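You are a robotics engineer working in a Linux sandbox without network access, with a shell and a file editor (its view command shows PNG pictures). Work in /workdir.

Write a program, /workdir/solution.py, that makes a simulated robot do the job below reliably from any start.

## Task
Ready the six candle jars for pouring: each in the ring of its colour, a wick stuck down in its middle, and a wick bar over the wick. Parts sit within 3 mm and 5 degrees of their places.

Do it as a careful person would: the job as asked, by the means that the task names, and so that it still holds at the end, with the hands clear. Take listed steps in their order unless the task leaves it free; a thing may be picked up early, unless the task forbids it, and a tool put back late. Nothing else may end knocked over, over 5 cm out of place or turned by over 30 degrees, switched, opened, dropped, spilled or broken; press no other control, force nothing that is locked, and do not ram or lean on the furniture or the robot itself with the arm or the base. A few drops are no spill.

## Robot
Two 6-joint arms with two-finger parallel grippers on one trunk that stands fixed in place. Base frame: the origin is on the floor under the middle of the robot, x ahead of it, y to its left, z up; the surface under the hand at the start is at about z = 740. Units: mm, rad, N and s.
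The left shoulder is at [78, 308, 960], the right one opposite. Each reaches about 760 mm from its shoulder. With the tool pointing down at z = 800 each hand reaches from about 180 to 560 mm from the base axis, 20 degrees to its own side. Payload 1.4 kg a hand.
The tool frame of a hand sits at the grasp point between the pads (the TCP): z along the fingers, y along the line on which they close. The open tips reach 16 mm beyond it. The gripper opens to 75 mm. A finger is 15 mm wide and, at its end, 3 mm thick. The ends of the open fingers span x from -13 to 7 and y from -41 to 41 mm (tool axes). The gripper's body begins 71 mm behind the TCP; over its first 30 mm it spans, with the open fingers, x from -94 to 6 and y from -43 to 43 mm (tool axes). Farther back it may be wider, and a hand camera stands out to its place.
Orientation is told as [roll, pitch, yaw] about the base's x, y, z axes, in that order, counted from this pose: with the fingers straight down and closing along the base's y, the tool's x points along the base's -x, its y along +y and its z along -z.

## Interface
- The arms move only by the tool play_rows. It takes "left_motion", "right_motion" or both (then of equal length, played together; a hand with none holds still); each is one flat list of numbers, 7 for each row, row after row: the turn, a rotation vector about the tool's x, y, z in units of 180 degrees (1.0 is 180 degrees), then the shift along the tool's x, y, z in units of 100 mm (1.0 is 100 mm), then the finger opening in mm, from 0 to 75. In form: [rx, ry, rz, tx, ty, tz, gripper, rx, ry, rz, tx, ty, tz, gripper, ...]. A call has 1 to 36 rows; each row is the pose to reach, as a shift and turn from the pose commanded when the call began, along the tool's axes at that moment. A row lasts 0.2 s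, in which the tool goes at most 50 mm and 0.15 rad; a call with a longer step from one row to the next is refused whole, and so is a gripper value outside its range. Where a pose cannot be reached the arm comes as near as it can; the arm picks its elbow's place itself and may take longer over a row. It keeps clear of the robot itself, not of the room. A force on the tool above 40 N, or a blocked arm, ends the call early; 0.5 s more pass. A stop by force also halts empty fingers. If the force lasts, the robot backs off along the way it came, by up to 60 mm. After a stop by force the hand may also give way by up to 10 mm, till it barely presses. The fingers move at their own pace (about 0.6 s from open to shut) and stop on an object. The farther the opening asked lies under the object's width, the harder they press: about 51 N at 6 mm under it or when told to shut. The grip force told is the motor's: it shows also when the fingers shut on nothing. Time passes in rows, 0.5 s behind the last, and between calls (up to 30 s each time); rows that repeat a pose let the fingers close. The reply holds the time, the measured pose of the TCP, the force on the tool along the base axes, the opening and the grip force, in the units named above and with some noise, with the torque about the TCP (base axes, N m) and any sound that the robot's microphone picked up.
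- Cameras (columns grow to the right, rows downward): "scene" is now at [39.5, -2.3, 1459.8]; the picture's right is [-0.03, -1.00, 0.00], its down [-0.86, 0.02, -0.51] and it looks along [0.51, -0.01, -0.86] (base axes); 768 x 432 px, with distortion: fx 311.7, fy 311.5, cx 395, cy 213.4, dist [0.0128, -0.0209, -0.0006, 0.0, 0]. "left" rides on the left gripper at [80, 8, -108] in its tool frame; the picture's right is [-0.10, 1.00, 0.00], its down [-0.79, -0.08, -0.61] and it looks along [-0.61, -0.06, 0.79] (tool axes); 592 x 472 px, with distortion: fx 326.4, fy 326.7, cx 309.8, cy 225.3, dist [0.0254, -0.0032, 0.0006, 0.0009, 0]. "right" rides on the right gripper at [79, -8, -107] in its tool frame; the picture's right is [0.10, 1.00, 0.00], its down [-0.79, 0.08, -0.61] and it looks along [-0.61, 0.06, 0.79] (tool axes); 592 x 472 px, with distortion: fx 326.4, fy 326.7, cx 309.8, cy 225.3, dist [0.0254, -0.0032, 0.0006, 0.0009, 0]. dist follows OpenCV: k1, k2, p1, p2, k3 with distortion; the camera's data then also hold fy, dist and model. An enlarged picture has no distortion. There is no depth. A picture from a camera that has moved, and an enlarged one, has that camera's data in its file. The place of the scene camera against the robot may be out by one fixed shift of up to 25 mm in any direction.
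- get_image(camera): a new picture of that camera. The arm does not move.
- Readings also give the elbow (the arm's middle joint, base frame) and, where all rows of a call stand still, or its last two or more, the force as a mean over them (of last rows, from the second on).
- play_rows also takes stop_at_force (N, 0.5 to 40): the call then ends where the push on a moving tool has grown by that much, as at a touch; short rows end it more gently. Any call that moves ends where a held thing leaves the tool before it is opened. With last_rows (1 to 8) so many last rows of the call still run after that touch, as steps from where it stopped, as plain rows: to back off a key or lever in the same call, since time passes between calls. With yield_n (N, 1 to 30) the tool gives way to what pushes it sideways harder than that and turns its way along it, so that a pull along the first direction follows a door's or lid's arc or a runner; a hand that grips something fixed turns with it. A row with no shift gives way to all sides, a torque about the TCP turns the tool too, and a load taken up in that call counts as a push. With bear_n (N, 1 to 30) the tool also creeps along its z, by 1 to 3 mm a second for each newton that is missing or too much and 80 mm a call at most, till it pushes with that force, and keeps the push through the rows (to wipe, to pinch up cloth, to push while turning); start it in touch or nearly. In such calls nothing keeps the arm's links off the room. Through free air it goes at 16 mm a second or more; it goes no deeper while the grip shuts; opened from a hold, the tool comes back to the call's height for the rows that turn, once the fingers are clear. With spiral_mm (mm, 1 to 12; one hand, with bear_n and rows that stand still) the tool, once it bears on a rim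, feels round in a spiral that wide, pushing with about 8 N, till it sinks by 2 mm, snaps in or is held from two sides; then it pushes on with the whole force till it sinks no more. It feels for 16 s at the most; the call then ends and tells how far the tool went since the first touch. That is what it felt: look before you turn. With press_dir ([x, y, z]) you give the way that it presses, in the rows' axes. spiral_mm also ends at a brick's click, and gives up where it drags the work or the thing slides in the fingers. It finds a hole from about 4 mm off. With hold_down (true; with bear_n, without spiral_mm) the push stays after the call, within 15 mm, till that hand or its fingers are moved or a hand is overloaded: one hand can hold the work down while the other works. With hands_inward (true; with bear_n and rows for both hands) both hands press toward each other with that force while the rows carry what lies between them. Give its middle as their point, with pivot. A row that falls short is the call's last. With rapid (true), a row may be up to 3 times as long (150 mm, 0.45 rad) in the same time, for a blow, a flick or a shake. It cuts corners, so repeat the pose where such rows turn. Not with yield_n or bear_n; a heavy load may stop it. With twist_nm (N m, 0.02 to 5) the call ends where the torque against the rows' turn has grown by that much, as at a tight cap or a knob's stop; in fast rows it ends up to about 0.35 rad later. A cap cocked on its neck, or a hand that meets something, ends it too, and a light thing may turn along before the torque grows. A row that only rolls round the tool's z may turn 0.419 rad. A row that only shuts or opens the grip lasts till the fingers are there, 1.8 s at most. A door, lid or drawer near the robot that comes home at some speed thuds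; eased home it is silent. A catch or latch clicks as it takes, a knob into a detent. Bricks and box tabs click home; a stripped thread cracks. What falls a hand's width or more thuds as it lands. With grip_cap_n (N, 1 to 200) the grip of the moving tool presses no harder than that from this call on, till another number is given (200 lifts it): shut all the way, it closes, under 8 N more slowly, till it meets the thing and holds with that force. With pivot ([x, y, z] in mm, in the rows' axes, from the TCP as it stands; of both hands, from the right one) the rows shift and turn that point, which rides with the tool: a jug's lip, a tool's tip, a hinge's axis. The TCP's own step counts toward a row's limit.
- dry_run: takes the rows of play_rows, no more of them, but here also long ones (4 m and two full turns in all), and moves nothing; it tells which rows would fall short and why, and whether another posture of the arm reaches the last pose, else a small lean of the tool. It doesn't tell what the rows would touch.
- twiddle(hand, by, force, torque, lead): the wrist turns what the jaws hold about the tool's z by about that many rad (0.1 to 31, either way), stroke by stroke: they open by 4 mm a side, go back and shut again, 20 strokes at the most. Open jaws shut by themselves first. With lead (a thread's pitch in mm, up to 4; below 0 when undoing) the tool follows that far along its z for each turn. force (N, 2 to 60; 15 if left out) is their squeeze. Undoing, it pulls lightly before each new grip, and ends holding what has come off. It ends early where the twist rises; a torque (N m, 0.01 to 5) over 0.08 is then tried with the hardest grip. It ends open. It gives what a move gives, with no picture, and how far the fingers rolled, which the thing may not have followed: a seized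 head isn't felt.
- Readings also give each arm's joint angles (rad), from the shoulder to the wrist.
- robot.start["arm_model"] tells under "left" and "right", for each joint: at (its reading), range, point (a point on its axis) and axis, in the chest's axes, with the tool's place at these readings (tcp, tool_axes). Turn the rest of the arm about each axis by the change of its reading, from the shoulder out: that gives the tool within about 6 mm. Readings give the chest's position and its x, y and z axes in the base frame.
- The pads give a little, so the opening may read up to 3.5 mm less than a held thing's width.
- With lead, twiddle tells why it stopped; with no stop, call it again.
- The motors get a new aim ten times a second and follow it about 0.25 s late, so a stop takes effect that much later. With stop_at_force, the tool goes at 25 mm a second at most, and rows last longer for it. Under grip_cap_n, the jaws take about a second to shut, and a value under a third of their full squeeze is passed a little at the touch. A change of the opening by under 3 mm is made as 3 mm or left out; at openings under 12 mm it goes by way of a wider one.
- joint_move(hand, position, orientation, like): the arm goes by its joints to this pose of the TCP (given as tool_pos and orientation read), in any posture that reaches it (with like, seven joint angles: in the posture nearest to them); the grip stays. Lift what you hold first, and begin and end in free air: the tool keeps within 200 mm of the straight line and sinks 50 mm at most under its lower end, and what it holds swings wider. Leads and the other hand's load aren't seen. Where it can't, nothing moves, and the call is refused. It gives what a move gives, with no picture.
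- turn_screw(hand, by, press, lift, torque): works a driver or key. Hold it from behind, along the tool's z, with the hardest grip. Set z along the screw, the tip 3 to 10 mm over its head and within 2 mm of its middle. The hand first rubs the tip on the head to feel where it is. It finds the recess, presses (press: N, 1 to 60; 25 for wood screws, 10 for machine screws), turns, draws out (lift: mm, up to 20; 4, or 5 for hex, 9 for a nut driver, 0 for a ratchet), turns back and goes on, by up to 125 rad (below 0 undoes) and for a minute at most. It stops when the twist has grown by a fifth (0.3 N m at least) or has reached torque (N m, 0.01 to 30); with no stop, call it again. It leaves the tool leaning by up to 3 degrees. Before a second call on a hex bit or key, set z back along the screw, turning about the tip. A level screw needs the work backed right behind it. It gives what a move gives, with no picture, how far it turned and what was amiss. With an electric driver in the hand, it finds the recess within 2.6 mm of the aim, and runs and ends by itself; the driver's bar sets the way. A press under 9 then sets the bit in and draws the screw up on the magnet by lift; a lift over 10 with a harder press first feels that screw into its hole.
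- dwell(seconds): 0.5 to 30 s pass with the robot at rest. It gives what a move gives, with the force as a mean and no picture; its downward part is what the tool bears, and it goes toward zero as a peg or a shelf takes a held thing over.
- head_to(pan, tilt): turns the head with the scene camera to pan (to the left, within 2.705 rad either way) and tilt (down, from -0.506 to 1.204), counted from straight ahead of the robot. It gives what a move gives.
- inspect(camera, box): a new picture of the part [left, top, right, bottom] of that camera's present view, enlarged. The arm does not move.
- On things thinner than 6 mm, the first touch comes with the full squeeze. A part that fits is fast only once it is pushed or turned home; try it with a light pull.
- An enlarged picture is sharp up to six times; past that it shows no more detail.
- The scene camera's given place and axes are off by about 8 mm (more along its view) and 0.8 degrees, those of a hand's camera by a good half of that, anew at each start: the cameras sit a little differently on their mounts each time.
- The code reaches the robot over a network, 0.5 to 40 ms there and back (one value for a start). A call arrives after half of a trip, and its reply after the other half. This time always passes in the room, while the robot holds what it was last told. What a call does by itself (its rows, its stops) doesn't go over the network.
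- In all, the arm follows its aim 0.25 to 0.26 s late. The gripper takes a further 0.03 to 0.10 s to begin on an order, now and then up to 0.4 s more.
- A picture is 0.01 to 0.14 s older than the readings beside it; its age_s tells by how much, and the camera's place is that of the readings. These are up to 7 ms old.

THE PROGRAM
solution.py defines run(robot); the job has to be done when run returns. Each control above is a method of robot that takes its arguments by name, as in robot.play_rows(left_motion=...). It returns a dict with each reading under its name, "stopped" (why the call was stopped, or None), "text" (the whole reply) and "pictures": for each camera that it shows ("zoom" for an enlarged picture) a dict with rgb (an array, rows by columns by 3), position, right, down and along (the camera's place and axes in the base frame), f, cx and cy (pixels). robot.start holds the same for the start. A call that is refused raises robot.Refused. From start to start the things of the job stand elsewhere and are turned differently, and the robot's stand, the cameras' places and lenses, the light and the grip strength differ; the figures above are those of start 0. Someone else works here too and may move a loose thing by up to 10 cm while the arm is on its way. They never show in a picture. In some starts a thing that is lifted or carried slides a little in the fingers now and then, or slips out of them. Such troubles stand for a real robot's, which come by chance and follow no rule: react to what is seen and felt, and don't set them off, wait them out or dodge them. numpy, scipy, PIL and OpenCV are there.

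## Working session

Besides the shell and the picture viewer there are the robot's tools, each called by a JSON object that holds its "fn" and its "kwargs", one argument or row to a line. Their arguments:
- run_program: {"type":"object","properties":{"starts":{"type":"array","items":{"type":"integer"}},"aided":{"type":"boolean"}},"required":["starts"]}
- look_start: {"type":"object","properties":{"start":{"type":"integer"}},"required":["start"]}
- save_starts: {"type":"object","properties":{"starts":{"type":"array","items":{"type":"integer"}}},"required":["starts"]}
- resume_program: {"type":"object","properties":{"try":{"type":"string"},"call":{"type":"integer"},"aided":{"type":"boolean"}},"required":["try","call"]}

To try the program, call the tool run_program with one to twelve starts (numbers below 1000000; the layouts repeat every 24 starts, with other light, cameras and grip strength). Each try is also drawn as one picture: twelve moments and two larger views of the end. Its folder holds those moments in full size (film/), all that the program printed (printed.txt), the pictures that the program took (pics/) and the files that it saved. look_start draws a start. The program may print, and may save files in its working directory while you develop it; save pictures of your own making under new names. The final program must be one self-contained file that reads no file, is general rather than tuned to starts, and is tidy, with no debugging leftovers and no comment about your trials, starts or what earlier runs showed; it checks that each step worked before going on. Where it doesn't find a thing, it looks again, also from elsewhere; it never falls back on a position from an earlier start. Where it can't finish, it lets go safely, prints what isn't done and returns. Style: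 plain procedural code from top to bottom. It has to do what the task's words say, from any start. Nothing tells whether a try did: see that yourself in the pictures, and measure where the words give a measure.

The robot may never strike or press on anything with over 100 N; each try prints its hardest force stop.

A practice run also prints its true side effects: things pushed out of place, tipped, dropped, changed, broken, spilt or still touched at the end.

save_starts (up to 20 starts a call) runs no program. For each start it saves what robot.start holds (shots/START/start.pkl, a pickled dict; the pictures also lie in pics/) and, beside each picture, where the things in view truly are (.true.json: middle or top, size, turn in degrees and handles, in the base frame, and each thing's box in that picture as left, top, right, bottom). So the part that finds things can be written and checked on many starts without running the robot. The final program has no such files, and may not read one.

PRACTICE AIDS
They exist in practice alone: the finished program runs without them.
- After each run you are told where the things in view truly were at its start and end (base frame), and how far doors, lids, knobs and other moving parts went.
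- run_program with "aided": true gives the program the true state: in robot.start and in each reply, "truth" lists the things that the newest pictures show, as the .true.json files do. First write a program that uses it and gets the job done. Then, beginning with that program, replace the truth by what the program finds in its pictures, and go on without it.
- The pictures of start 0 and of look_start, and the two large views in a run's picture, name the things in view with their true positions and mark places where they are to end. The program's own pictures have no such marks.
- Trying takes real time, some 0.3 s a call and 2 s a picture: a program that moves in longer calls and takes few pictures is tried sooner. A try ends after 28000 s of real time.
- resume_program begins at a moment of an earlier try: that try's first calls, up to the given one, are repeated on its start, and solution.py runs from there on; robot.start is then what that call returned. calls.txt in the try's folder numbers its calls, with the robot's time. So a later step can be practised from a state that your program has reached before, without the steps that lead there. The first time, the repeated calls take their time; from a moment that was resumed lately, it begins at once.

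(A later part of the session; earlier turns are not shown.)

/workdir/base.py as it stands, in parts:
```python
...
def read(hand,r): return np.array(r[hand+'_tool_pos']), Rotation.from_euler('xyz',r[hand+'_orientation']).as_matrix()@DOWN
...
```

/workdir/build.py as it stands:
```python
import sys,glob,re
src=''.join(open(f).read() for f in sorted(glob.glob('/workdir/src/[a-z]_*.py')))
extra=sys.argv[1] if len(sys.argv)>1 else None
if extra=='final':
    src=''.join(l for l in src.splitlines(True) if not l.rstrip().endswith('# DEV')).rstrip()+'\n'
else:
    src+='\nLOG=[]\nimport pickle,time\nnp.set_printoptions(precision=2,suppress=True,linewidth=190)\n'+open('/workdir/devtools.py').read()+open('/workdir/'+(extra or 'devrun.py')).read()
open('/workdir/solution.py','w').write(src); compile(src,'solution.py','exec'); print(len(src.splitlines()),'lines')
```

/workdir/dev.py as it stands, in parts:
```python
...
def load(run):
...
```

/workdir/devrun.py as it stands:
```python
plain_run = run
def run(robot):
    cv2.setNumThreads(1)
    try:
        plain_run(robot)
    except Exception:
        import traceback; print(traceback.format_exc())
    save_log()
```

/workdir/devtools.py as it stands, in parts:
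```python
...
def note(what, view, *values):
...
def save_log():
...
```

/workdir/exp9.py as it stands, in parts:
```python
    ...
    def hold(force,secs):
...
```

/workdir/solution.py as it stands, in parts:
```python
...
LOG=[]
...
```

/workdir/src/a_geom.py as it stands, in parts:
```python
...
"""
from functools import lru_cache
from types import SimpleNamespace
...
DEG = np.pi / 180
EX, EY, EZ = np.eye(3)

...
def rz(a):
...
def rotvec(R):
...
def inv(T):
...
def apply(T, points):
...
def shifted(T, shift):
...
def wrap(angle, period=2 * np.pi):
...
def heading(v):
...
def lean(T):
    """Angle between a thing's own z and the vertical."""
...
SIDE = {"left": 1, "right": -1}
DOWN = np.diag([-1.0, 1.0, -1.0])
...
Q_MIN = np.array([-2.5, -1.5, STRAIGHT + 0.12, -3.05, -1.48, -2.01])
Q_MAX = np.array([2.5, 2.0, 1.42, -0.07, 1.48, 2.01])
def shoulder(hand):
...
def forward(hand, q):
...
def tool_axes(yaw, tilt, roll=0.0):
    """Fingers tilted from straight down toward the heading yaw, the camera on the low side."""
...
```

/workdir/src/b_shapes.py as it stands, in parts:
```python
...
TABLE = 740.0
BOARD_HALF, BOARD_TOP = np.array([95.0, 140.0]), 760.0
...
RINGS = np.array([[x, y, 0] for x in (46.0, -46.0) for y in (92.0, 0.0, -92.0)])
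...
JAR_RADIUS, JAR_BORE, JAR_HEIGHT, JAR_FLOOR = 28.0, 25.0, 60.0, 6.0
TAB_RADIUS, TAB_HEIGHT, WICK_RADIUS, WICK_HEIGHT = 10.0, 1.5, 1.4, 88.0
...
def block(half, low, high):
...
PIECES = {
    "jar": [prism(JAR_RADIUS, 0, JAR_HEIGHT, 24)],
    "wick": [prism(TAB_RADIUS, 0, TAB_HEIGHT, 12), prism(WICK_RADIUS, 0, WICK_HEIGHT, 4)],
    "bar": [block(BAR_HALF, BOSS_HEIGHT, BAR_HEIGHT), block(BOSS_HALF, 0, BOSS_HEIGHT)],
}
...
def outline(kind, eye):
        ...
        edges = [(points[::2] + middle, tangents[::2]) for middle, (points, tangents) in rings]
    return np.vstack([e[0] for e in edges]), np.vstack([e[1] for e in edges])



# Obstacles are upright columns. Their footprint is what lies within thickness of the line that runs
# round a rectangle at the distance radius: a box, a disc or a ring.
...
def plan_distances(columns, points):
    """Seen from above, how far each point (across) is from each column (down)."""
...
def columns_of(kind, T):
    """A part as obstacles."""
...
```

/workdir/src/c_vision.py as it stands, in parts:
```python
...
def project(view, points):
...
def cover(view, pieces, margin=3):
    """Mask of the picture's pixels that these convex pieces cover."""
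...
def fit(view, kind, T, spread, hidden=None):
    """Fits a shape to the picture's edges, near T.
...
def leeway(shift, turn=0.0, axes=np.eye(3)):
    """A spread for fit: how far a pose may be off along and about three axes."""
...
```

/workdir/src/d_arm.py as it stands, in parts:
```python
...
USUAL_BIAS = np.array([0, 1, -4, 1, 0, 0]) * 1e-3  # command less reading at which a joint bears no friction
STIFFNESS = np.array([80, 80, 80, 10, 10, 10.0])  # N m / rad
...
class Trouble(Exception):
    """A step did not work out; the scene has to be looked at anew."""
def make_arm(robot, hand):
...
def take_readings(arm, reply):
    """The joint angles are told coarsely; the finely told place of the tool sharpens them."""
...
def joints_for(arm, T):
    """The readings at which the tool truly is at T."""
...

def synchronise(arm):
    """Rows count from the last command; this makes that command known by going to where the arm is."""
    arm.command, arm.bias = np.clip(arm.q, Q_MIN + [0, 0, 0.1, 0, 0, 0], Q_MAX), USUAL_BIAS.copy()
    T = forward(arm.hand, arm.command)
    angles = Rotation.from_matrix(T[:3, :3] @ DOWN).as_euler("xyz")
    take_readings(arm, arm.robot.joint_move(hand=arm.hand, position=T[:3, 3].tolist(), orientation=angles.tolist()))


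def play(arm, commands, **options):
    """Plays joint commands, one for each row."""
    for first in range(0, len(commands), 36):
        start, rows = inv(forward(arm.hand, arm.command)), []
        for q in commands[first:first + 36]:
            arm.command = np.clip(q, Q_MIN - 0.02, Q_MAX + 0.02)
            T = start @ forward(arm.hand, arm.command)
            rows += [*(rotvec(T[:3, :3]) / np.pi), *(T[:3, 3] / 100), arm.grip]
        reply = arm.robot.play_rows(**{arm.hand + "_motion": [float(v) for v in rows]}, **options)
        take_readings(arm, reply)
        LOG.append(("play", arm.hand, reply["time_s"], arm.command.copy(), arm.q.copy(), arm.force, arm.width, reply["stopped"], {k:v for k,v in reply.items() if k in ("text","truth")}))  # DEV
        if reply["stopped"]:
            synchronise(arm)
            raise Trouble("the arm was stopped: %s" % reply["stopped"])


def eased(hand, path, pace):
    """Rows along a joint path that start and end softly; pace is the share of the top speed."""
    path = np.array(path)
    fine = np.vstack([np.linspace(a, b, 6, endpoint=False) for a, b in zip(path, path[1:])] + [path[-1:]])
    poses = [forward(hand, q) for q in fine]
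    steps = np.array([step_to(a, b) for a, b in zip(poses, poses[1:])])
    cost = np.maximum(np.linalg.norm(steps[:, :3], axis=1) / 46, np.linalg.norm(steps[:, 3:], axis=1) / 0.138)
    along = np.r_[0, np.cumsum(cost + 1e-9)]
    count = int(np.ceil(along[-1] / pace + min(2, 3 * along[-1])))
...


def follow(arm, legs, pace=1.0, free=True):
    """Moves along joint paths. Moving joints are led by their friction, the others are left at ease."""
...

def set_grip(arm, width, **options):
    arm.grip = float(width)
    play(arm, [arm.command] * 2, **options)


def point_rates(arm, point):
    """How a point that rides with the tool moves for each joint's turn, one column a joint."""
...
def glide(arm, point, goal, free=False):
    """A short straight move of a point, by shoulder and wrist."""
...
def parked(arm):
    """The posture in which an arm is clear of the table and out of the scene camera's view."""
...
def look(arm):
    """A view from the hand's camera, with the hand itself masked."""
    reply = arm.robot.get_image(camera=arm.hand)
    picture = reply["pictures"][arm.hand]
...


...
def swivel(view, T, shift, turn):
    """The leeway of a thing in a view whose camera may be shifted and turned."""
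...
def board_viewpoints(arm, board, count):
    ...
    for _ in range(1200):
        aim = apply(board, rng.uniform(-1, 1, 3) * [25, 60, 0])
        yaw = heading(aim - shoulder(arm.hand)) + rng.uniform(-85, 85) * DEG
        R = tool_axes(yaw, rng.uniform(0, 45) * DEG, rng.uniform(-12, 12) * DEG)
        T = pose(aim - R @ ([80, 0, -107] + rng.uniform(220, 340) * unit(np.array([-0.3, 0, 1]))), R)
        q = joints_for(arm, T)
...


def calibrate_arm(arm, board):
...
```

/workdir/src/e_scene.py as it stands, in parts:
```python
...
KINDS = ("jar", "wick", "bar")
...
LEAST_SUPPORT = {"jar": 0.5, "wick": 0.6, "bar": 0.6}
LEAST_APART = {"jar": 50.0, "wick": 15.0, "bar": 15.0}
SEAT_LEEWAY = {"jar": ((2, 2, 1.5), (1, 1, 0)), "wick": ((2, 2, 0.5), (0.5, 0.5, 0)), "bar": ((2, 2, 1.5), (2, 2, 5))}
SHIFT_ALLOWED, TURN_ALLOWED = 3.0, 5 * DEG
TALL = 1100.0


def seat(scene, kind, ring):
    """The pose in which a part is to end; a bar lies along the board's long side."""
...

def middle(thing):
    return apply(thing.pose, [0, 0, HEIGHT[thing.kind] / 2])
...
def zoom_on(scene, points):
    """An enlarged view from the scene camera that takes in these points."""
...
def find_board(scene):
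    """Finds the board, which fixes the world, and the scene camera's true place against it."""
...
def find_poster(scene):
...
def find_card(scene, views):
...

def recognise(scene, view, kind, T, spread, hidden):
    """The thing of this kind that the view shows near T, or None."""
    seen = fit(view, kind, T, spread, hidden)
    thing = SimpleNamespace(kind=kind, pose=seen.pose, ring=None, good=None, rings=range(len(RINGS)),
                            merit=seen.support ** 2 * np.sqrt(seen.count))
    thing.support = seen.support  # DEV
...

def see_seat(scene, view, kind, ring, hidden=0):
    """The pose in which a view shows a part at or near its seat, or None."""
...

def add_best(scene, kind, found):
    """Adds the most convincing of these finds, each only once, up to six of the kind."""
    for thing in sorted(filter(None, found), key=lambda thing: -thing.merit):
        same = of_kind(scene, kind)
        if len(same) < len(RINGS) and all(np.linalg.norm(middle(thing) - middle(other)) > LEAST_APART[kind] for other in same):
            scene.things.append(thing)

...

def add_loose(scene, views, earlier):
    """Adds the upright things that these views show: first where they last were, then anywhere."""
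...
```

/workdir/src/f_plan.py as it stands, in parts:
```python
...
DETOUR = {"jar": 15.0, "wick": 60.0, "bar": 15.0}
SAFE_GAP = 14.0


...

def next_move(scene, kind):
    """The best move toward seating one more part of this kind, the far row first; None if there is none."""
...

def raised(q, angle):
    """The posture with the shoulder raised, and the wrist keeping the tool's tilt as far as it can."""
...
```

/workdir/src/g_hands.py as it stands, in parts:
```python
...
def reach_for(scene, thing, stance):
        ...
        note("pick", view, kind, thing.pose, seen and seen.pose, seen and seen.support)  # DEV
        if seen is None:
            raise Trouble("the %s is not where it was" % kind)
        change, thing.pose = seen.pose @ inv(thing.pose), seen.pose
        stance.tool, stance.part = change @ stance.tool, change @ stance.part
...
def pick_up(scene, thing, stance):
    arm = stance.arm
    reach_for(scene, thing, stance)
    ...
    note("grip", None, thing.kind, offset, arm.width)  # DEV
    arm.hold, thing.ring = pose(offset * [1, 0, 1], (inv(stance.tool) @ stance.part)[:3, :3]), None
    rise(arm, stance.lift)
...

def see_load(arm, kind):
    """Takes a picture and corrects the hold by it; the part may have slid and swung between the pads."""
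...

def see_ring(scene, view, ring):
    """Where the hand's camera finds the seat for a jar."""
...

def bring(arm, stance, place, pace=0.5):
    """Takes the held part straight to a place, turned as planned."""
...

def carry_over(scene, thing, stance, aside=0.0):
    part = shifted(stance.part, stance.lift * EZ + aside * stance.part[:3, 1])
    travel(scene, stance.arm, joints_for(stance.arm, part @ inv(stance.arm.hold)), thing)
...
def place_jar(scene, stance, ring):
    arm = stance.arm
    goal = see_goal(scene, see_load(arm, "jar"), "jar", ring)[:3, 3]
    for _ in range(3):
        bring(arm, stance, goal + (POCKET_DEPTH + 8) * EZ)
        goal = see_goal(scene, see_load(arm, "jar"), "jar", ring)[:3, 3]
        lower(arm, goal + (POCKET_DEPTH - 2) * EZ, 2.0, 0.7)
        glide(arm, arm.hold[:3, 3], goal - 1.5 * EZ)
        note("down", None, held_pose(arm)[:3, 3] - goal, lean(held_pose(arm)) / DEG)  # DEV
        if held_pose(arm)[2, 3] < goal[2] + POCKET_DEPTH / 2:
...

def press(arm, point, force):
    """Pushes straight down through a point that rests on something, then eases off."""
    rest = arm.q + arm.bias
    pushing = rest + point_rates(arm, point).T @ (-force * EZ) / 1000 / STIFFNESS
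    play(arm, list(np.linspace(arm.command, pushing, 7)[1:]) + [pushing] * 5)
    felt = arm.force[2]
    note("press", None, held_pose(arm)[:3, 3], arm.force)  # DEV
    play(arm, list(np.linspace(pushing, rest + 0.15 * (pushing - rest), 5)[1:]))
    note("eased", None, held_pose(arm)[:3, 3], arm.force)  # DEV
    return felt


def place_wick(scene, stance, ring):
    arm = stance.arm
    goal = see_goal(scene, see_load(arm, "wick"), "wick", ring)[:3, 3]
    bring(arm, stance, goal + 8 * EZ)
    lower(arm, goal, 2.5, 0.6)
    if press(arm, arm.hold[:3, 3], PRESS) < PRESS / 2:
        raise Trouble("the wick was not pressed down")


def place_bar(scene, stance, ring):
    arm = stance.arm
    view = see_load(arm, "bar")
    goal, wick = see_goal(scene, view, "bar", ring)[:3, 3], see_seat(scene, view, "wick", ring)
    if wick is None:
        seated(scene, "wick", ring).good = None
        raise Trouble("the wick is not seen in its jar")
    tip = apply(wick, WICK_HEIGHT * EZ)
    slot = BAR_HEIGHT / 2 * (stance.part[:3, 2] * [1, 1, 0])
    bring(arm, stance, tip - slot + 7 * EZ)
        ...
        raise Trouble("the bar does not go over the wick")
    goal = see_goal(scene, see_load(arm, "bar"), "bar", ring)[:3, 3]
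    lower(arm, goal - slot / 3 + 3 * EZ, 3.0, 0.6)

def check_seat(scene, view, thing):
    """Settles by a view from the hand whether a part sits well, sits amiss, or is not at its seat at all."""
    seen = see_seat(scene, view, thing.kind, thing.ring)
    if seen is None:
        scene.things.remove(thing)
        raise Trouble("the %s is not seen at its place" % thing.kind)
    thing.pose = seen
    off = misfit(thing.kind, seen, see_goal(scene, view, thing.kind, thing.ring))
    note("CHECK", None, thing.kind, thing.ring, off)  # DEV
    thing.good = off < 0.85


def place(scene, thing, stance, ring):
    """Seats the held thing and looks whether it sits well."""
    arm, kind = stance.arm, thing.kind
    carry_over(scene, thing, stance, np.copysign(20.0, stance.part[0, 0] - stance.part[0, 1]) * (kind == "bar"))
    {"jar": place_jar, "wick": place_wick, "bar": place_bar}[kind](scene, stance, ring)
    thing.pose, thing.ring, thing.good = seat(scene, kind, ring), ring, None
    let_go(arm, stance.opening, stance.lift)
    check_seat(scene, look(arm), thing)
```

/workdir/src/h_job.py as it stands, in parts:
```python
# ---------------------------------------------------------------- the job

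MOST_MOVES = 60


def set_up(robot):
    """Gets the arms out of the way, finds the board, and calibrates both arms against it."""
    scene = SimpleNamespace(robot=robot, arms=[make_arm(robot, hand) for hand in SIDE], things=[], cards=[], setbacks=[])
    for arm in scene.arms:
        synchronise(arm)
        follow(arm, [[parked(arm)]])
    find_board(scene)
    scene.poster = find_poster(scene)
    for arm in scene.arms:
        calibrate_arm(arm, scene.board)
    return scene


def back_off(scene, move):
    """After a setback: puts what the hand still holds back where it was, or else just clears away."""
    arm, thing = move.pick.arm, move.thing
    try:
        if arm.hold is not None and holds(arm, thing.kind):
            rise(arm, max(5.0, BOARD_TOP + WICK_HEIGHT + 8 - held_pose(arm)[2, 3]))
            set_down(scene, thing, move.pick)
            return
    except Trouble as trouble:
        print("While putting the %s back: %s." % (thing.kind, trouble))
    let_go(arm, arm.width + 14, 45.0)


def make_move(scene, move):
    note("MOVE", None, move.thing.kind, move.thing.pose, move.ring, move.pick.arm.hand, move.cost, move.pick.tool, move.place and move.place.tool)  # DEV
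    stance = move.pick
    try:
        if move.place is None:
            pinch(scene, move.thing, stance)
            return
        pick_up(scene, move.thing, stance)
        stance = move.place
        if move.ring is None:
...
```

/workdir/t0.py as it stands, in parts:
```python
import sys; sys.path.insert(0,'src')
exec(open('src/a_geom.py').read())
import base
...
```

```bash
cd /workdir && cp -r src src_019 && python3 - <<'EOF'
import re
def sub(path,old,new):
    s=open(path).read(); assert s.count(old)==1,(path,old,s.count(old)); open(path,'w').write(s.replace(old,new))
def between(path,a,b,new):
    s=open(path).read(); i=s.index(a); j=s.index(b,i) if b else len(s); open(path,'w').write(s[:i]+new+s[j:])
sub('src/a_geom.py',"EX, EY, EZ = np.eye(3)","EZ = np.array([0.0, 0.0, 1.0])")
sub('src/b_shapes.py',"for e in edges])\n\n\n\n","for e in edges])\n\n\n")
# ---- arm
between('src/d_arm.py','def synchronise(arm):','def eased(','''def synchronise(arm):
    """Rows count from the last command; this makes that command known by going to where the arm is."""
    arm.command, arm.bias = np.clip(arm.q, Q_MIN + [0, 0, 0.1, 0, 0, 0], Q_MAX), USUAL_BIAS.copy()
    T = forward(arm.hand, arm.command)
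    angles = Rotation.from_matrix(T[:3, :3] @ DOWN).as_euler("xyz")
    try:
        take_readings(arm, arm.robot.joint_move(hand=arm.hand, position=T[:3, 3].tolist(), orientation=angles.tolist()))
    except arm.robot.Refused as refusal:
        print("The %s arm stays as it is: %s" % (arm.hand, refusal))


def play(arm, commands):
    """Plays joint commands, one for each row."""
    commands = np.clip(commands, Q_MIN - 0.02, Q_MAX + 0.02)
    for first in range(0, len(commands), 36):
        start, part, rows = inv(forward(arm.hand, arm.command)), commands[first:first + 36], []
        for q in part:
            T = start @ forward(arm.hand, q)
            rows += [*(rotvec(T[:3, :3]) / np.pi), *(T[:3, 3] / 100), arm.grip]
        try:
            reply = arm.robot.play_rows(**{arm.hand + "_motion": [float(v) for v in rows]})
        except arm.robot.Refused as refusal:
            raise Trouble("a move was refused: %s" % refusal)
        arm.command = part[-1]
        take_readings(arm, reply)
        LOG.append(("play", arm.hand, reply["time_s"], arm.command.copy(), arm.q.copy(), arm.force, arm.width, reply["stopped"], {k:v for k,v in reply.items() if k in ("text","truth")}))  # DEV
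        if reply["stopped"]:
            synchronise(arm)
            raise Trouble(reply["stopped"])


''')
sub('src/d_arm.py','''def set_grip(arm, width, **options):
    arm.grip = float(width)
    play(arm, [arm.command] * 2, **options)''','''def set_grip(arm, width):
    arm.grip = float(width)
    play(arm, [arm.command] * 2)''')
sub('src/d_arm.py','''    """A view from the hand's camera, with the hand itself masked."""
''','''    """A view from the hand's camera, taken once the arm has settled, with the hand itself masked."""
    take_readings(arm, arm.robot.dwell(seconds=0.5))
''')
sub('src/d_arm.py','''        aim = apply(board, rng.uniform(-1, 1, 3) * [25, 60, 0])
        yaw = heading(aim - shoulder(arm.hand)) + rng.uniform(-85, 85) * DEG''','''        target = apply(board, rng.uniform(-1, 1, 3) * [25, 60, 0])
        yaw = heading(target - shoulder(arm.hand)) + rng.uniform(-85, 85) * DEG''')
sub('src/d_arm.py',"T = pose(aim - R @","T = pose(target - R @")
# ---- scene
sub('src/e_scene.py','''SEAT_LEEWAY = {"jar": ((2, 2, 1.5), (1, 1, 0)), "wick": ((2, 2, 0.5), (0.5, 0.5, 0)), "bar": ((2, 2, 1.5), (2, 2, 5))}
''','''SEAT_LEEWAY = {"jar": ((2, 2, 2), (0.5, 0.5, 0)), "wick": ((2, 2, 0), (0, 0, 0)), "bar": ((2, 2, 1), (1, 1, 5))}
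STRAY_LEEWAY = {"jar": ((4, 4, 3), (4, 4, 0)), "wick": ((7, 7, 0), (0, 0, 0)), "bar": ((6, 6, 3), (4, 4, 15))}
''')
between('src/e_scene.py','def see_seat(','def add_best(','''def stack(scene, ring):
    """The parts that are at a ring, from the lowest up."""
    return list(filter(None, (seated(scene, kind, ring) for kind in KINDS)))


def see_seated(scene, view, kind, ring, T, leeways=SEAT_LEEWAY):
    """The pose, near T, in which a view shows a part at its ring, or None."""
    shape, bar = kind, seated(scene, "bar", ring)
    hidden = in_front(view, scene.things, T)
    if kind == "jar":
        hidden |= covering(view, [bar] if bar else []) | pocket_edge(view, T)
    elif kind == "wick" and bar:
        shape = "wick end"
    elif kind == "wick":
        hidden |= jar_wall(view, shifted(T, -JAR_FLOOR * EZ))
    shift, turn = leeways[kind]
    seen = fit(view, shape, T, leeway(shift, np.array(turn) * DEG), hidden)
    note("seat", view, shape, T, seen.pose, seen.support, seen.count, ring)  # DEV
    return seen.pose if seen.support >= SEATED_SUPPORT else None


def see_goal(scene, view, kind, ring):
    """The seat for a part as this view shows it, which takes out the error in the camera's place."""
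    T = seat(scene, kind, ring)
    if kind == "jar":
        hidden = covering(view, [thing for thing in scene.things if thing.ring is not None])
        seen = fit(view, "board", scene.board, swivel(view, scene.board, 0.8, 0.2 * DEG), hidden)
        note("board", view, "board", scene.board, seen.pose, seen.support, seen.count)  # DEV
        return pose((seen.pose @ inv(scene.board) @ T)[:3, 3], T[:3, :3]) if seen.support > 0.6 else T
    jar = seated(scene, "jar", ring)
    seen = see_seated(scene, view, "jar", ring, jar.pose)
    if seen is None:
        jar.good = None
        raise Trouble("the jar is not seen in its ring")
    return shifted(T, apply(seen, JAR_HEIGHT * EZ) - apply(jar.pose, JAR_HEIGHT * EZ) + goal_shift(scene, kind, ring))


def goal_shift(scene, kind, ring):
    """Wick and bar go halfway between the middle of the ring and that of the jar, which has a little play in it."""
    if kind == "jar":
        return np.zeros(3)
    return (seated(scene, "jar", ring).pose - seat(scene, "jar", ring))[:3, 3] * [0.5, 0.5, 0]


def measure(scene, view, kind, ring, leeways=SEAT_LEEWAY):
    """A seated part's pose by this view and its misfit, as a share of what the job allows; None if it is not seen."""
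    goal = see_goal(scene, view, kind, ring)
    seen = see_seated(scene, view, kind, ring, goal, leeways)
    if seen is None:
        return None
    shift = (seen - goal)[:3, 3]
    turn = wrap(heading(seen[:3, 0]) - heading(goal[:3, 0]), np.pi) if kind == "bar" else 0.0
    note("measure", view, kind, ring, None, shift + goal_shift(scene, kind, ring), turn / DEG, lean(seen) / DEG)  # DEV
    return SimpleNamespace(
        pose=pose(seat(scene, kind, ring)[:3, 3] + goal_shift(scene, kind, ring) + shift, seen[:3, :3]),
        misfit=max(np.linalg.norm(shift * [1, 1, 0.6]) / SHIFT_ALLOWED, np.hypot(lean(seen), turn) / TURN_ALLOWED))


def review_seats(scene, view):
    """Puts in doubt those seated parts that the view does not show well in their places."""
    for ring in range(len(RINGS)):
        for thing in stack(scene, ring):
            try:
                seen = measure(scene, view, thing.kind, ring)
            except Trouble:
                break
            if thing.good and thing.looks < MOST_LOOKS and (seen is None or seen.misfit > 0.8):
                thing.good = None


''')
sub('src/e_scene.py','TALL = 1100.0\n','SEATED_SUPPORT = 0.45\nMOST_LOOKS = 3\nTALL = 1100.0\n')
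sub('src/e_scene.py','''ring=None, good=None, rings=range(len(RINGS)),
                            merit=seen.support ** 2 * np.sqrt(seen.count))''','''ring=None, good=None, looks=0, rings=range(len(RINGS)),
                            merit=seen.support ** 2 * np.sqrt(seen.count) / (1 + misses_at(scene, seen.pose)))''')
sub('src/e_scene.py','def recognise(','''def misses_at(scene, T):
    """How often a hand has found nothing at this place."""
    return sum(np.linalg.norm((T - other)[:3, 3]) < 8 for other in scene.misses)


def recognise(''')
between('src/e_scene.py','def add_loose(',None,'''def add_loose(scene, views, kind, known=()):
    """Adds the upright things of a kind that these views show: first at the known places, then anywhere."""
    spread = leeway((2.5, 2.5, 0), (0, 0, 4 * DEG * (kind == "bar")))
    for afresh in (False, True):
        if len(of_kind(scene, kind)) < len(RINGS):
            add_best(scene, kind, [recognise(scene, view, kind, T, spread, in_front(view, scene.things, T))
                                   for view in views for T in (candidates(scene, view, kind) if afresh else known)
                                   if in_view(view, kind, T)])


def zoom_on_table(scene, x, y, half):
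    return zoom_on(scene, block(half, TABLE, TABLE + JAR_HEIGHT) + [x, scene.board[1, 3] + y, 0])


def survey(scene):
    """Looks the table over with the scene camera; the arms are parked."""
    earlier, scene.things = scene.things, [thing for thing in scene.things if thing.ring is not None]
    if scene.things:
        review_seats(scene, zoom_on(scene, apply(scene.board, block(BOARD_HALF, 0, 85))))
    views = [zoom_on_table(scene, 510, y, (300, 290)) for y in (250, -230)]
    scene.cards = find_card(scene, views)
    known = [thing for thing in earlier if thing.ring is None and not misses_at(scene, thing.pose)]
    for kind in KINDS:
        add_loose(scene, views, kind, [thing.pose for thing in known if thing.kind == kind])


''')
# ---- planning
between('src/f_plan.py','def next_move(','def raised(','''def in_the_way(scene, kind, ring):
    """The uppermost thing that is on or near a seat, other than the parts that belong under it."""
    centre, below = seat(scene, kind, ring)[None, :3, 3], KINDS[:KINDS.index(kind)]
    things = [thing for thing in scene.things if not (thing.ring == ring and thing.kind in below)
              and plan_distances(columns_of(thing.kind, thing.pose), centre).min() < SEAT_ROOM[kind]]
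    return max(things, key=lambda thing: KINDS.index(thing.kind), default=None)


def clear_away(scene, thing):
    picks = all_stances(scene, thing.kind, thing.pose, "pick", thing)
    return cheapest(carry(thing, picks, all_stances(scene, thing.kind, spot, "pick", thing)) for spot in free_spots(scene, thing))


def move_to(scene, kind, ring, things, picks):
    """The best move toward seating one of these things, which can be picked from these stances, at a ring."""
    there = in_the_way(scene, kind, ring)
    if there and (there.kind != kind or ring not in there.rings):
        return clear_away(scene, there)
    places = all_stances(scene, kind, seat(scene, kind, ring), "place", there)
    suited = [(thing, stances) for thing, stances in zip(things, picks)
              if thing is there or (not there and thing.ring is None and ring in thing.rings)]
    move = cheapest(carry(thing, stances, places, ring) for thing, stances in suited)
    if places and (move is None or move.cost > 30):
        nearest = sorted((pair for pair in suited if pair[1]), key=lambda pair: cheapest(pair[1].values()).cost)[:1]
        move = cheapest([move] + [carry_by_stages(scene, thing, stances, places) for thing, stances in nearest])
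    if places and kind == "bar" and (move is None or move.cost > 60):
        move = cheapest([move] + [pinch_round(scene, thing) for thing, _ in suited if thing.ring is None])
    return move


def next_move(scene, kind):
    """The best move toward seating one more part of this kind, the far row first; None if there is none."""
    below = KINDS[:KINDS.index(kind)]
    rings = [ring for ring in range(len(RINGS))
             if not is_done(scene, kind, ring) and all(is_done(scene, other, ring) for other in below)]
    things = [thing for thing in of_kind(scene, kind) if rings and not thing.good]
    picks = [all_stances(scene, kind, thing.pose, "pick", thing) for thing in things]
    return next(filter(None, (move_to(scene, kind, ring, things, picks) for ring in rings)), None)


''')
sub('src/f_plan.py','SAFE_GAP = 14.0\n','SEAT_ROOM = {"jar": 36.0, "wick": 28.0, "bar": 42.0}\nSAFE_GAP = 14.0\n')
# ---- hands
sub('src/g_hands.py','''        if seen is None:
            raise Trouble("the %s is not where it was" % kind)''','''        if seen is None:
            scene.misses.append(thing.pose)
            raise Trouble("the %s is not where it was" % kind)''')
between('src/g_hands.py','def see_ring(','def bring(','')
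between('src/g_hands.py','def press(','def place_bar(','''def press(arm, point, force):
    """Pushes straight down through a point that rests on something, then eases off; tells whether it got there."""
    pushing, felt = arm.q + arm.bias, 0.0
    for _ in range(3):
        pushing = pushing + point_rates(arm, point).T @ ((felt - force) * EZ) / 1000 / STIFFNESS
        play(arm, list(np.linspace(arm.command, pushing, 7)[1:]) + [pushing] * 5)
        felt = max(0.0, arm.force[2])
        note("press", None, held_pose(arm)[:3, 3], arm.force)  # DEV
        if felt > 0.75 * force:
            break
    play(arm, np.linspace(pushing, pushing + 0.85 * (arm.q + arm.bias - pushing), 5)[1:])
    note("eased", None, held_pose(arm)[:3, 3], arm.force)  # DEV
    return felt > 0.75 * force


def place_wick(scene, stance, ring):
    arm, foot = stance.arm, None
    goal = see_goal(scene, see_load(arm, "wick"), "wick", ring)[:3, 3]
    bring(arm, stance, goal + 8 * EZ)
    goal = see_goal(scene, see_load(arm, "wick", ring_jar(scene, ring)), "wick", ring)[:3, 3]
    for _ in range(3):
        lower(arm, goal, 2.0, 0.5)
        if np.linalg.norm(held_pose(arm)[:2, 3] - goal[:2]) < 1.2:
            break
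        glide(arm, arm.hold[:3, 3], goal + 5 * EZ)
    if not press(arm, arm.hold[:3, 3], PRESS):
        raise Trouble("the wick was not pressed down")


'''.replace("arm, foot = stance.arm, None","arm = stance.arm").replace('see_load(arm, "wick", ring_jar(scene, ring))','see_load(arm, "wick", seated(scene, "jar", ring))').replace('''    for _ in range(3):
        lower(arm, goal, 2.0, 0.5)
        if np.linalg.norm(held_pose(arm)[:2, 3] - goal[:2]) < 1.2:
            break
        glide(arm, arm.hold[:3, 3], goal + 5 * EZ)
''','''    lower(arm, goal, 2.0, 0.5)
    for _ in range(3):
        if np.linalg.norm(held_pose(arm)[:2, 3] - goal[:2]) > 1.2:
            glide(arm, arm.hold[:3, 3], goal + 6 * EZ)
            lower(arm, goal, 2.0, 0.5)
'''))
between('src/g_hands.py','def see_load(','def bring(','''def see_load(arm, kind, inside=None):
    """Takes a picture and corrects the hold by it; the part may have slid and swung between the pads."""
    check_grip(arm, kind)
    view = look(arm)
    T, hidden = view.tool @ arm.hold, inside and jar_wall(view, inside.pose)
    swing = np.r_[np.cross(view.tool[:3, 1], view.tool[:3, :3] @ arm.hold[:3, 3]), view.tool[:3, 1]]
    fits = []
    for slip in (0.2,) if inside else (1.0, 4.0):
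        spread = np.c_[leeway((slip, 1.2, slip), (0.7 * DEG, 0, 0.7 * DEG), view.tool[:3, :3]), swing * 1.2 * slip * DEG]
        fits.append(fit(view, kind, T, spread, hidden))
        note("held", view, kind, T, fits[-1].pose, fits[-1].support, fits[-1].count)  # DEV
    seen = fits[-1] if fits[-1].support > fits[0].support + 0.07 else fits[0]
    if seen.support > 0.45:
        arm.hold = inv(view.tool) @ seen.pose
    elif not inside:
        raise Trouble("the %s is not seen in the hand" % kind)
    view.masked |= cover(view, [apply(view.tool @ arm.hold, piece) for piece in PIECES[kind]])
    return view


''')
sub('src/g_hands.py','''    goal, wick = see_goal(scene, view, "bar", ring)[:3, 3], see_seat(scene, view, "wick", ring)
    if wick is None:
        seated(scene, "wick", ring).good = None
        raise Trouble("the wick is not seen in its jar")
    tip = apply(wick, WICK_HEIGHT * EZ)
''','''    goal, wick = see_goal(scene, view, "bar", ring)[:3, 3], measure(scene, view, "wick", ring)
    if wick is None:
        seated(scene, "wick", ring).good = None
        raise Trouble("the wick is not seen in its jar")
    tip = apply(wick.pose, WICK_HEIGHT * EZ) + goal - seat(scene, "bar", ring)[:3, 3] - goal_shift(scene, "bar", ring)
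''')
between('src/g_hands.py','def check_seat(',None,'''def check_seat(scene, view, thing):
    """Settles by a view from the hand whether a part sits well, sits amiss, or is not at its seat at all."""
    seen = measure(scene, view, thing.kind, thing.ring) or measure(scene, view, thing.kind, thing.ring, STRAY_LEEWAY)
    thing.looks += 1
    if seen is None:
        if thing.looks >= MOST_LOOKS:
            scene.things = [other for other in scene.things if other is not thing]
        raise Trouble("the %s is not seen at its place" % thing.kind)
    note("CHECK", None, thing.kind, thing.ring, seen.misfit)  # DEV
    tries = scene.tries[thing.kind, thing.ring]
    thing.pose, thing.good = seen.pose, seen.misfit < min(0.9, 0.5 + 0.1 * tries)


def place(scene, thing, stance, ring):
    """Seats the held thing and looks whether it sits well."""
    arm, kind = stance.arm, thing.kind
    nearer = -np.sign(stance.part[0, 1]) * stance.part[:3, 1]
    carry_over(scene, thing, stance, 20 * nearer * (kind == "bar"))
    {"jar": place_jar, "wick": place_wick, "bar": place_bar}[kind](scene, stance, ring)
    thing.pose, thing.ring, thing.good, thing.looks = seat(scene, kind, ring), ring, None, 0
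    scene.tries[kind, ring] += 1
    let_go(arm, stance.opening, stance.lift)
    check_seat(scene, look(arm), thing)


''')
sub('src/g_hands.py','''def carry_over(scene, thing, stance, aside=0.0):
    part = shifted(stance.part, stance.lift * EZ + aside * stance.part[:3, 1])''','''def carry_over(scene, thing, stance, aside=0.0):
    part = shifted(stance.part, stance.lift * EZ + aside)''')
sub('src/g_hands.py',"arm.hold, thing.ring = pose(offset * [1, 0, 1], (inv(stance.tool) @ stance.part)[:3, :3]), None","arm.hold = pose(offset * [1, 0, 1], (inv(stance.tool) @ stance.part)[:3, :3])\n    thing.ring = thing.good = None")
sub('src/a_geom.py','from functools import','from collections import Counter\nfrom functools import')
open('src/h_job.py','w').write('''# ---------------------------------------------------------------- the job

MOST_ROUNDS = 70
MOST_SEARCHES = 3


def set_up(scene):
    """Gets the arms out of the way, finds the board, and calibrates both arms against it."""
    for arm in scene.arms:
        synchronise(arm)
        follow(arm, [[parked(arm)]])
    find_board(scene)
    scene.poster = find_poster(scene)
    for arm in scene.arms:
        calibrate_arm(arm, scene.board)


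def report(trouble):
    print("Setback: %s." % trouble)
    note("SETBACK", None, str(trouble))  # DEV


def back_off(scene, move):
    """After a setback: puts what the hand still holds back where it was, or else just clears away."""
    arm, thing = move.pick.arm, move.thing
    try:
        if arm.hold is not None and holds(arm, thing.kind):
            rise(arm, max(5.0, BOARD_TOP + WICK_HEIGHT + 8 - held_pose(arm)[2, 3]))
            set_down(scene, thing, move.pick)
            thing.ring = move.source
            return
    except Trouble as trouble:
        report(trouble)
    let_go(arm, arm.width + 14, 45.0)


def make_move(scene, move):
    note("MOVE", None, move.thing.kind, move.thing.pose, move.ring, move.pick.arm.hand, move.cost, move.pick.tool, move.place and move.place.tool)  # DEV
    stance, move.source = move.pick, move.thing.ring
    try:
        if move.place is None:
            pinch(scene, move.thing, stance)
            return
        pick_up(scene, move.thing, stance)
        stance = move.place
        if move.ring is None:
            set_down(scene, move.thing, stance)
        else:
            place(scene, move.thing, stance, move.ring)
    except Trouble as trouble:
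        report(trouble)
        scene.setbacks.append(stance.tool)
        back_off(scene, move)


def look_at_seat(scene, thing):
    """Checks a seated part that is in doubt with a hand's camera, each time from another side."""
    top = stack(scene, thing.ring)[-1]
    stance = cheapest(all_stances(scene, top.kind, top.pose, "place", top).values())
    note("DOUBT", None, thing.kind, thing.ring)  # DEV
    if stance is None:
        thing.good = False
        return
    scene.setbacks.append(stance.tool)
    check_seat(scene, hover_over(scene, stance), thing)


def other_views(scene):
    """More views of the table: its outskirts from the scene camera, then all of it from the hands."""
    for x in (300, 720):
        for y in (520, 0, -520):
            yield zoom_on_table(scene, x, y, (220, 280))
    for arm in scene.arms:
        for yaw, tilt in ((35, 10), (35, 45), (0, 45), (0, 10), (-40, 10), (-40, 45)):
            R = rz(SIDE[arm.hand] * yaw * DEG)
            tool = pose(shoulder(arm.hand) + R @ [230 + 5 * tilt, 0, 20], R @ tool_axes(0, tilt * DEG))
            travel(scene, arm, joints_for(arm, tool))
            yield look(arm)
        park(scene, arm)


def search_for(scene, kind):
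    """Looks from elsewhere for the parts of a kind that the survey has missed."""
    scene.tries[kind] += 1
    for view in other_views(scene):
        note("SEARCH", view, kind)  # DEV
        add_loose(scene, [view], kind)
        if len(of_kind(scene, kind)) == len(RINGS):
            break
    for arm in scene.arms:
        park(scene, arm)


def choose_move(scene):
    """Jars come first, then wicks, then bars."""
    for kind in KINDS:
        move = next_move(scene, kind)
        if move is None and len(of_kind(scene, kind)) < len(RINGS) and scene.tries[kind] < MOST_SEARCHES:
            search_for(scene, kind)
            move = next_move(scene, kind)
        if move:
            return move
    return None


def one_round(scene):
    """Looks the table over and does the next thing; tells whether there was anything to do."""
    for arm in scene.arms:
        park(scene, arm)
    survey(scene)
    note("SURVEY", None, [sum(t.ring is None for t in of_kind(scene, k)) for k in KINDS], "%.0f s" % time.process_time())  # DEV
    LOG.append(("things", pickle.dumps([scene.things, scene.board, scene.cards, scene.poster, [a.calibration for a in scene.arms]])))  # DEV
    doubtful = [thing for ring in range(len(RINGS)) for thing in stack(scene, ring) if thing.good is None]
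    if doubtful:
        look_at_seat(scene, doubtful[0])
        return True
    move = choose_move(scene)
    if move:
        make_move(scene, move)
    return move is not None


def run(robot):
    scene = SimpleNamespace(robot=robot, arms=[make_arm(robot, hand) for hand in SIDE], things=[], cards=[],
                            setbacks=[], misses=[], tries=Counter())
    SCENES.append(scene)  # DEV
    try:
        set_up(scene)
    except Trouble as trouble:
        print("Nothing is done: %s." % trouble)
        return
    for _ in range(MOST_ROUNDS):
        try:
            if not one_round(scene):
                break
        except Trouble as trouble:
            report(trouble)
    for kind in KINDS:
        for ring in range(len(RINGS)):
            if not is_done(scene, kind, ring):
                print("Not done: the %s of ring %d." % (kind, ring + 1))
''')
open('devtools.py','a').write('''SCENES = []
''')
open('devrun.py','w').write('''plain_run = run
def final_truth(robot, scene):
    found = {}
    for ring in RINGS[[0, 2, 3, 5]]:
        pixels = project(scene.overview, apply(scene.board, block((40, 40), 0, 85) + ring))
        box = [int(v) for v in (*pixels.min(0), *pixels.max(0))]
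        for t in robot.inspect(camera="scene", box=box).get("truth") or []:
            found[t["name"], tuple(t["centre"])] = t
    return list(found.values())
def run(robot):
    cv2.setNumThreads(1)
    try:
        plain_run(robot)
    except Exception:
        import traceback; print(traceback.format_exc()[-700:])
    try:
        LOG.append(("start truth", robot.start.get("truth")))
        if robot.start.get("truth"):
            LOG.append(("end truth", final_truth(robot, SCENES[0])))
    finally:
        save_log()
''')
EOF
python3 build.py final && python3 lint.py | grep -v "unused local"; python3 build.py; python3 - <<'EOF'
import pickle,glob
for r in sorted(glob.glob('/workdir/runs/*/log.pkl')):
    try: L=pickle.load(open(r,'rb'))
    except Exception as e: continue
    t=[e for e in L if e[0]=='look' and len(e)>7 and e[7]]
    if t: print(r,type(t[-1][7]),str(t[-1][7])[:400]); break
EOF
```

```text
1640 lines
unused: ['run']
long lines: [1044, 1160, 1224]
1709 lines
/workdir/runs/015_start0/log.pkl <class 'list'> [{'name': 'candle jar', 'centre': [565.0, -110.0, 782.0], 'size': [56.0, 55.0, 60.0], 'yaw': -72.0, 'tilt': 0, 'foot_top_z': [752.0, 812.0]}, {'name': 'tabbed wick', 'centre': [377.0, -306.0, 789.0], 'size': [20.0, 20.0, 88.0], 'yaw': -108.0, 'tilt': 0, 'foot_top_z': [745.0, 833.0]}, {'name': 'wick bar', 'centre': [559.0, -293.0, 747.0], 'size': [76.0, 17.0, 14.0], 'yaw': 13.0, 'tilt': 0, 'foot_to
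```

```bash
cd /workdir && cat > ed.py <<'EOF'
def sub(path,old,new):
    path='/workdir/src/'+path; s=open(path).read(); assert s.count(old)==1,(path,old,s.count(old)); open(path,'w').write(s.replace(old,new))
def between(path,a,b,new):
    path='/workdir/src/'+path; s=open(path).read(); i=s.index(a); j=s.index(b,i) if b else len(s); open(path,'w').write(s[:i]+new+s[j:])
EOF
python3 - <<'EOF'
from ed import *
between('e_scene.py','''    jar = seated(scene, "jar", ring)
    seen = see_seated(''','def goal_shift(','''    jar = seat(scene, "jar", ring)
    seen = see_seated(scene, view, "jar", ring, shifted(jar, 2 * goal_shift(scene, kind, ring)))
    if seen is None:
        return None
    return shifted(T, apply(seen, JAR_HEIGHT * EZ) - apply(jar, JAR_HEIGHT * EZ) - goal_shift(scene, kind, ring))


''')
sub('e_scene.py','''which takes out the error in the camera's place."""''','''which takes out the camera's error; None if it is not seen."""''')
sub('e_scene.py','''    seen = see_seated(scene, view, kind, ring, goal, leeways)
''','''    seen = None if goal is None else see_seated(scene, view, kind, ring, goal, leeways)
''')
sub('e_scene.py','''            try:
                seen = measure(scene, view, thing.kind, ring)
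            except Trouble:
                break
''','''            seen = measure(scene, view, thing.kind, ring)
''')
sub('e_scene.py','''    thing = SimpleNamespace(kind=kind, pose=seen.pose, ring=None, good=None, looks=0, rings=range(len(RINGS)),
                            merit=seen.support ** 2 * np.sqrt(seen.count) / (1 + misses_at(scene, seen.pose)))
''','''    thing = make_thing(kind, seen.pose, merit=seen.support ** 2 * np.sqrt(seen.count) / (1 + misses_at(scene, seen.pose)))
''')
sub('e_scene.py','''def middle(thing):''','''def make_thing(kind, T, ring=None, merit=0.0):
    """A part: the ring that it is at, whether it sits well there (None: in doubt), and the rings that it suits."""
    return SimpleNamespace(kind=kind, pose=T, ring=ring, good=None, rings=range(len(RINGS)), looks=0, merit=merit)


def middle(thing):''')
between('e_scene.py','def add_loose(',None,'''def is_short(scene, kind):
    return len(of_kind(scene, kind)) < len(RINGS)


def add_loose(scene, view_poses, kind):
    """Adds the upright things of a kind that these views show near these poses."""
    spread = leeway((2.5, 2.5, 0), (0, 0, 4 * DEG * (kind == "bar")))
    add_best(scene, kind, [recognise(scene, view, kind, T, spread, in_front(view, scene.things, T))
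                           for view, poses in view_poses for T in poses if in_view(view, kind, T)])


def add_fallen_in(scene, view, kind):
    """Adds the wicks or bars that have come down in or on a seated jar."""
    for ring in range(len(RINGS)):
        if is_short(scene, kind) and kind != "jar" and len(stack(scene, ring)) == KINDS.index(kind):
            seen = measure(scene, view, kind, ring, STRAY_LEEWAY)
            if seen and not misses_at(scene, seen.pose):
                scene.things.append(make_thing(kind, seen.pose, ring))


def zoom_on_table(scene, x, y, half):
    return zoom_on(scene, block(half, TABLE, TABLE + JAR_HEIGHT) + [x, scene.board[1, 3] + y, 0])


def survey(scene):
    """Looks the table over with the scene camera: first where things last were, then everywhere."""
    earlier = [thing for thing in scene.things if thing.ring is None and not misses_at(scene, thing.pose)]
    scene.things = [thing for thing in scene.things if thing.ring is not None]
    close = zoom_on(scene, apply(scene.board, block(BOARD_HALF, 0, 85)))
    review_seats(scene, close)
    views = [zoom_on_table(scene, 510, y, (300, 290)) for y in (250, -230)]
    scene.cards = find_card(scene, views)
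    for kind in KINDS:
        add_loose(scene, [(view, [thing.pose for thing in earlier if thing.kind == kind]) for view in views], kind)
        add_fallen_in(scene, close, kind)
        if is_short(scene, kind):
            add_loose(scene, [(view, candidates(scene, view, kind)) for view in views], kind)


''')
sub('e_scene.py','''        same = of_kind(scene, kind)
        if len(same) < len(RINGS) and all(np.linalg.norm(middle(thing) - middle(other)) > LEAST_APART[kind] for other in same):
''','''        gaps = [np.linalg.norm(middle(thing) - middle(other)) for other in of_kind(scene, kind)]
        if is_short(scene, kind) and min(gaps, default=np.inf) > LEAST_APART[kind]:
''')
sub('e_scene.py','''    return seen.pose if seen.support >= SEATED_SUPPORT else None''','''    return seen.pose if seen.support >= (SEATED_SUPPORT if leeways is SEAT_LEEWAY else LEAST_SUPPORT[kind]) else None''')
sub('g_hands.py','def bring(','''def goal_for(scene, view, kind, ring):
    goal = see_goal(scene, view, kind, ring)
    if goal is None:
        raise Trouble("the jar is not seen in its ring")
    return goal[:3, 3]


def bring(''')
s=open('src/g_hands.py').read()
import re
s=s.replace('see_goal(scene, see_load(arm, "jar"), "jar", ring)[:3, 3]','goal_for(scene, see_load(arm, "jar"), "jar", ring)').replace('see_goal(scene, see_load(arm, "wick"), "wick", ring)[:3, 3]','goal_for(scene, see_load(arm, "wick"), "wick", ring)').replace('see_goal(scene, see_load(arm, "wick", seated(scene, "jar", ring)), "wick", ring)[:3, 3]','goal_for(scene, see_load(arm, "wick", seated(scene, "jar", ring)), "wick", ring)').replace('see_goal(scene, view, "bar", ring)[:3, 3]','goal_for(scene, view, "bar", ring)').replace('see_goal(scene, see_load(arm, "bar"), "bar", ring)[:3, 3]','goal_for(scene, see_load(arm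, "bar"), "bar", ring)')
open('src/g_hands.py','w').write(s)
sub('g_hands.py','''            scene.things = [other for other in scene.things if other is not thing]
''','''            scene.misses.append(thing.pose)
            lost = KINDS[KINDS.index(thing.kind):]
            scene.things = [other for other in scene.things if other.ring != thing.ring or other.kind not in lost]
''')
between('h_job.py','''    for arm in scene.arms:
        for yaw, tilt in''','def search_for','''    for arm in scene.arms:
        for yaw, reach in ((35, 250), (35, 430), (0, 430), (0, 250), (-40, 250), (-40, 430)):
            R = rz(SIDE[arm.hand] * yaw * DEG)
            tool = pose(shoulder(arm.hand) + R @ [reach, 0, -50], R @ tool_axes(0, 5 * DEG))
            if stance_cost(arm, tool, 0, [arm.grip], obstacles(scene)) < np.inf:
                travel(scene, arm, joints_for(arm, tool))
                yield look(arm)
        park(scene, arm)


''')
sub('h_job.py','''        add_loose(scene, [view], kind)
        if len(of_kind(scene, kind)) == len(RINGS):''','''        add_loose(scene, [(view, candidates(scene, view, kind))], kind)
        if not is_short(scene, kind):''')
sub('h_job.py','len(of_kind(scene, kind)) < len(RINGS) and scene.tries','is_short(scene, kind) and scene.tries')
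EOF
grep -n "see_goal" src/g_hands.py; python3 build.py final && python3 lint.py | grep -v "unused local"; python3 build.py
```

```text
121:    goal = see_goal(scene, view, kind, ring)
1663 lines
unused: ['run']
long lines: [1173, 1237]
1732 lines
```

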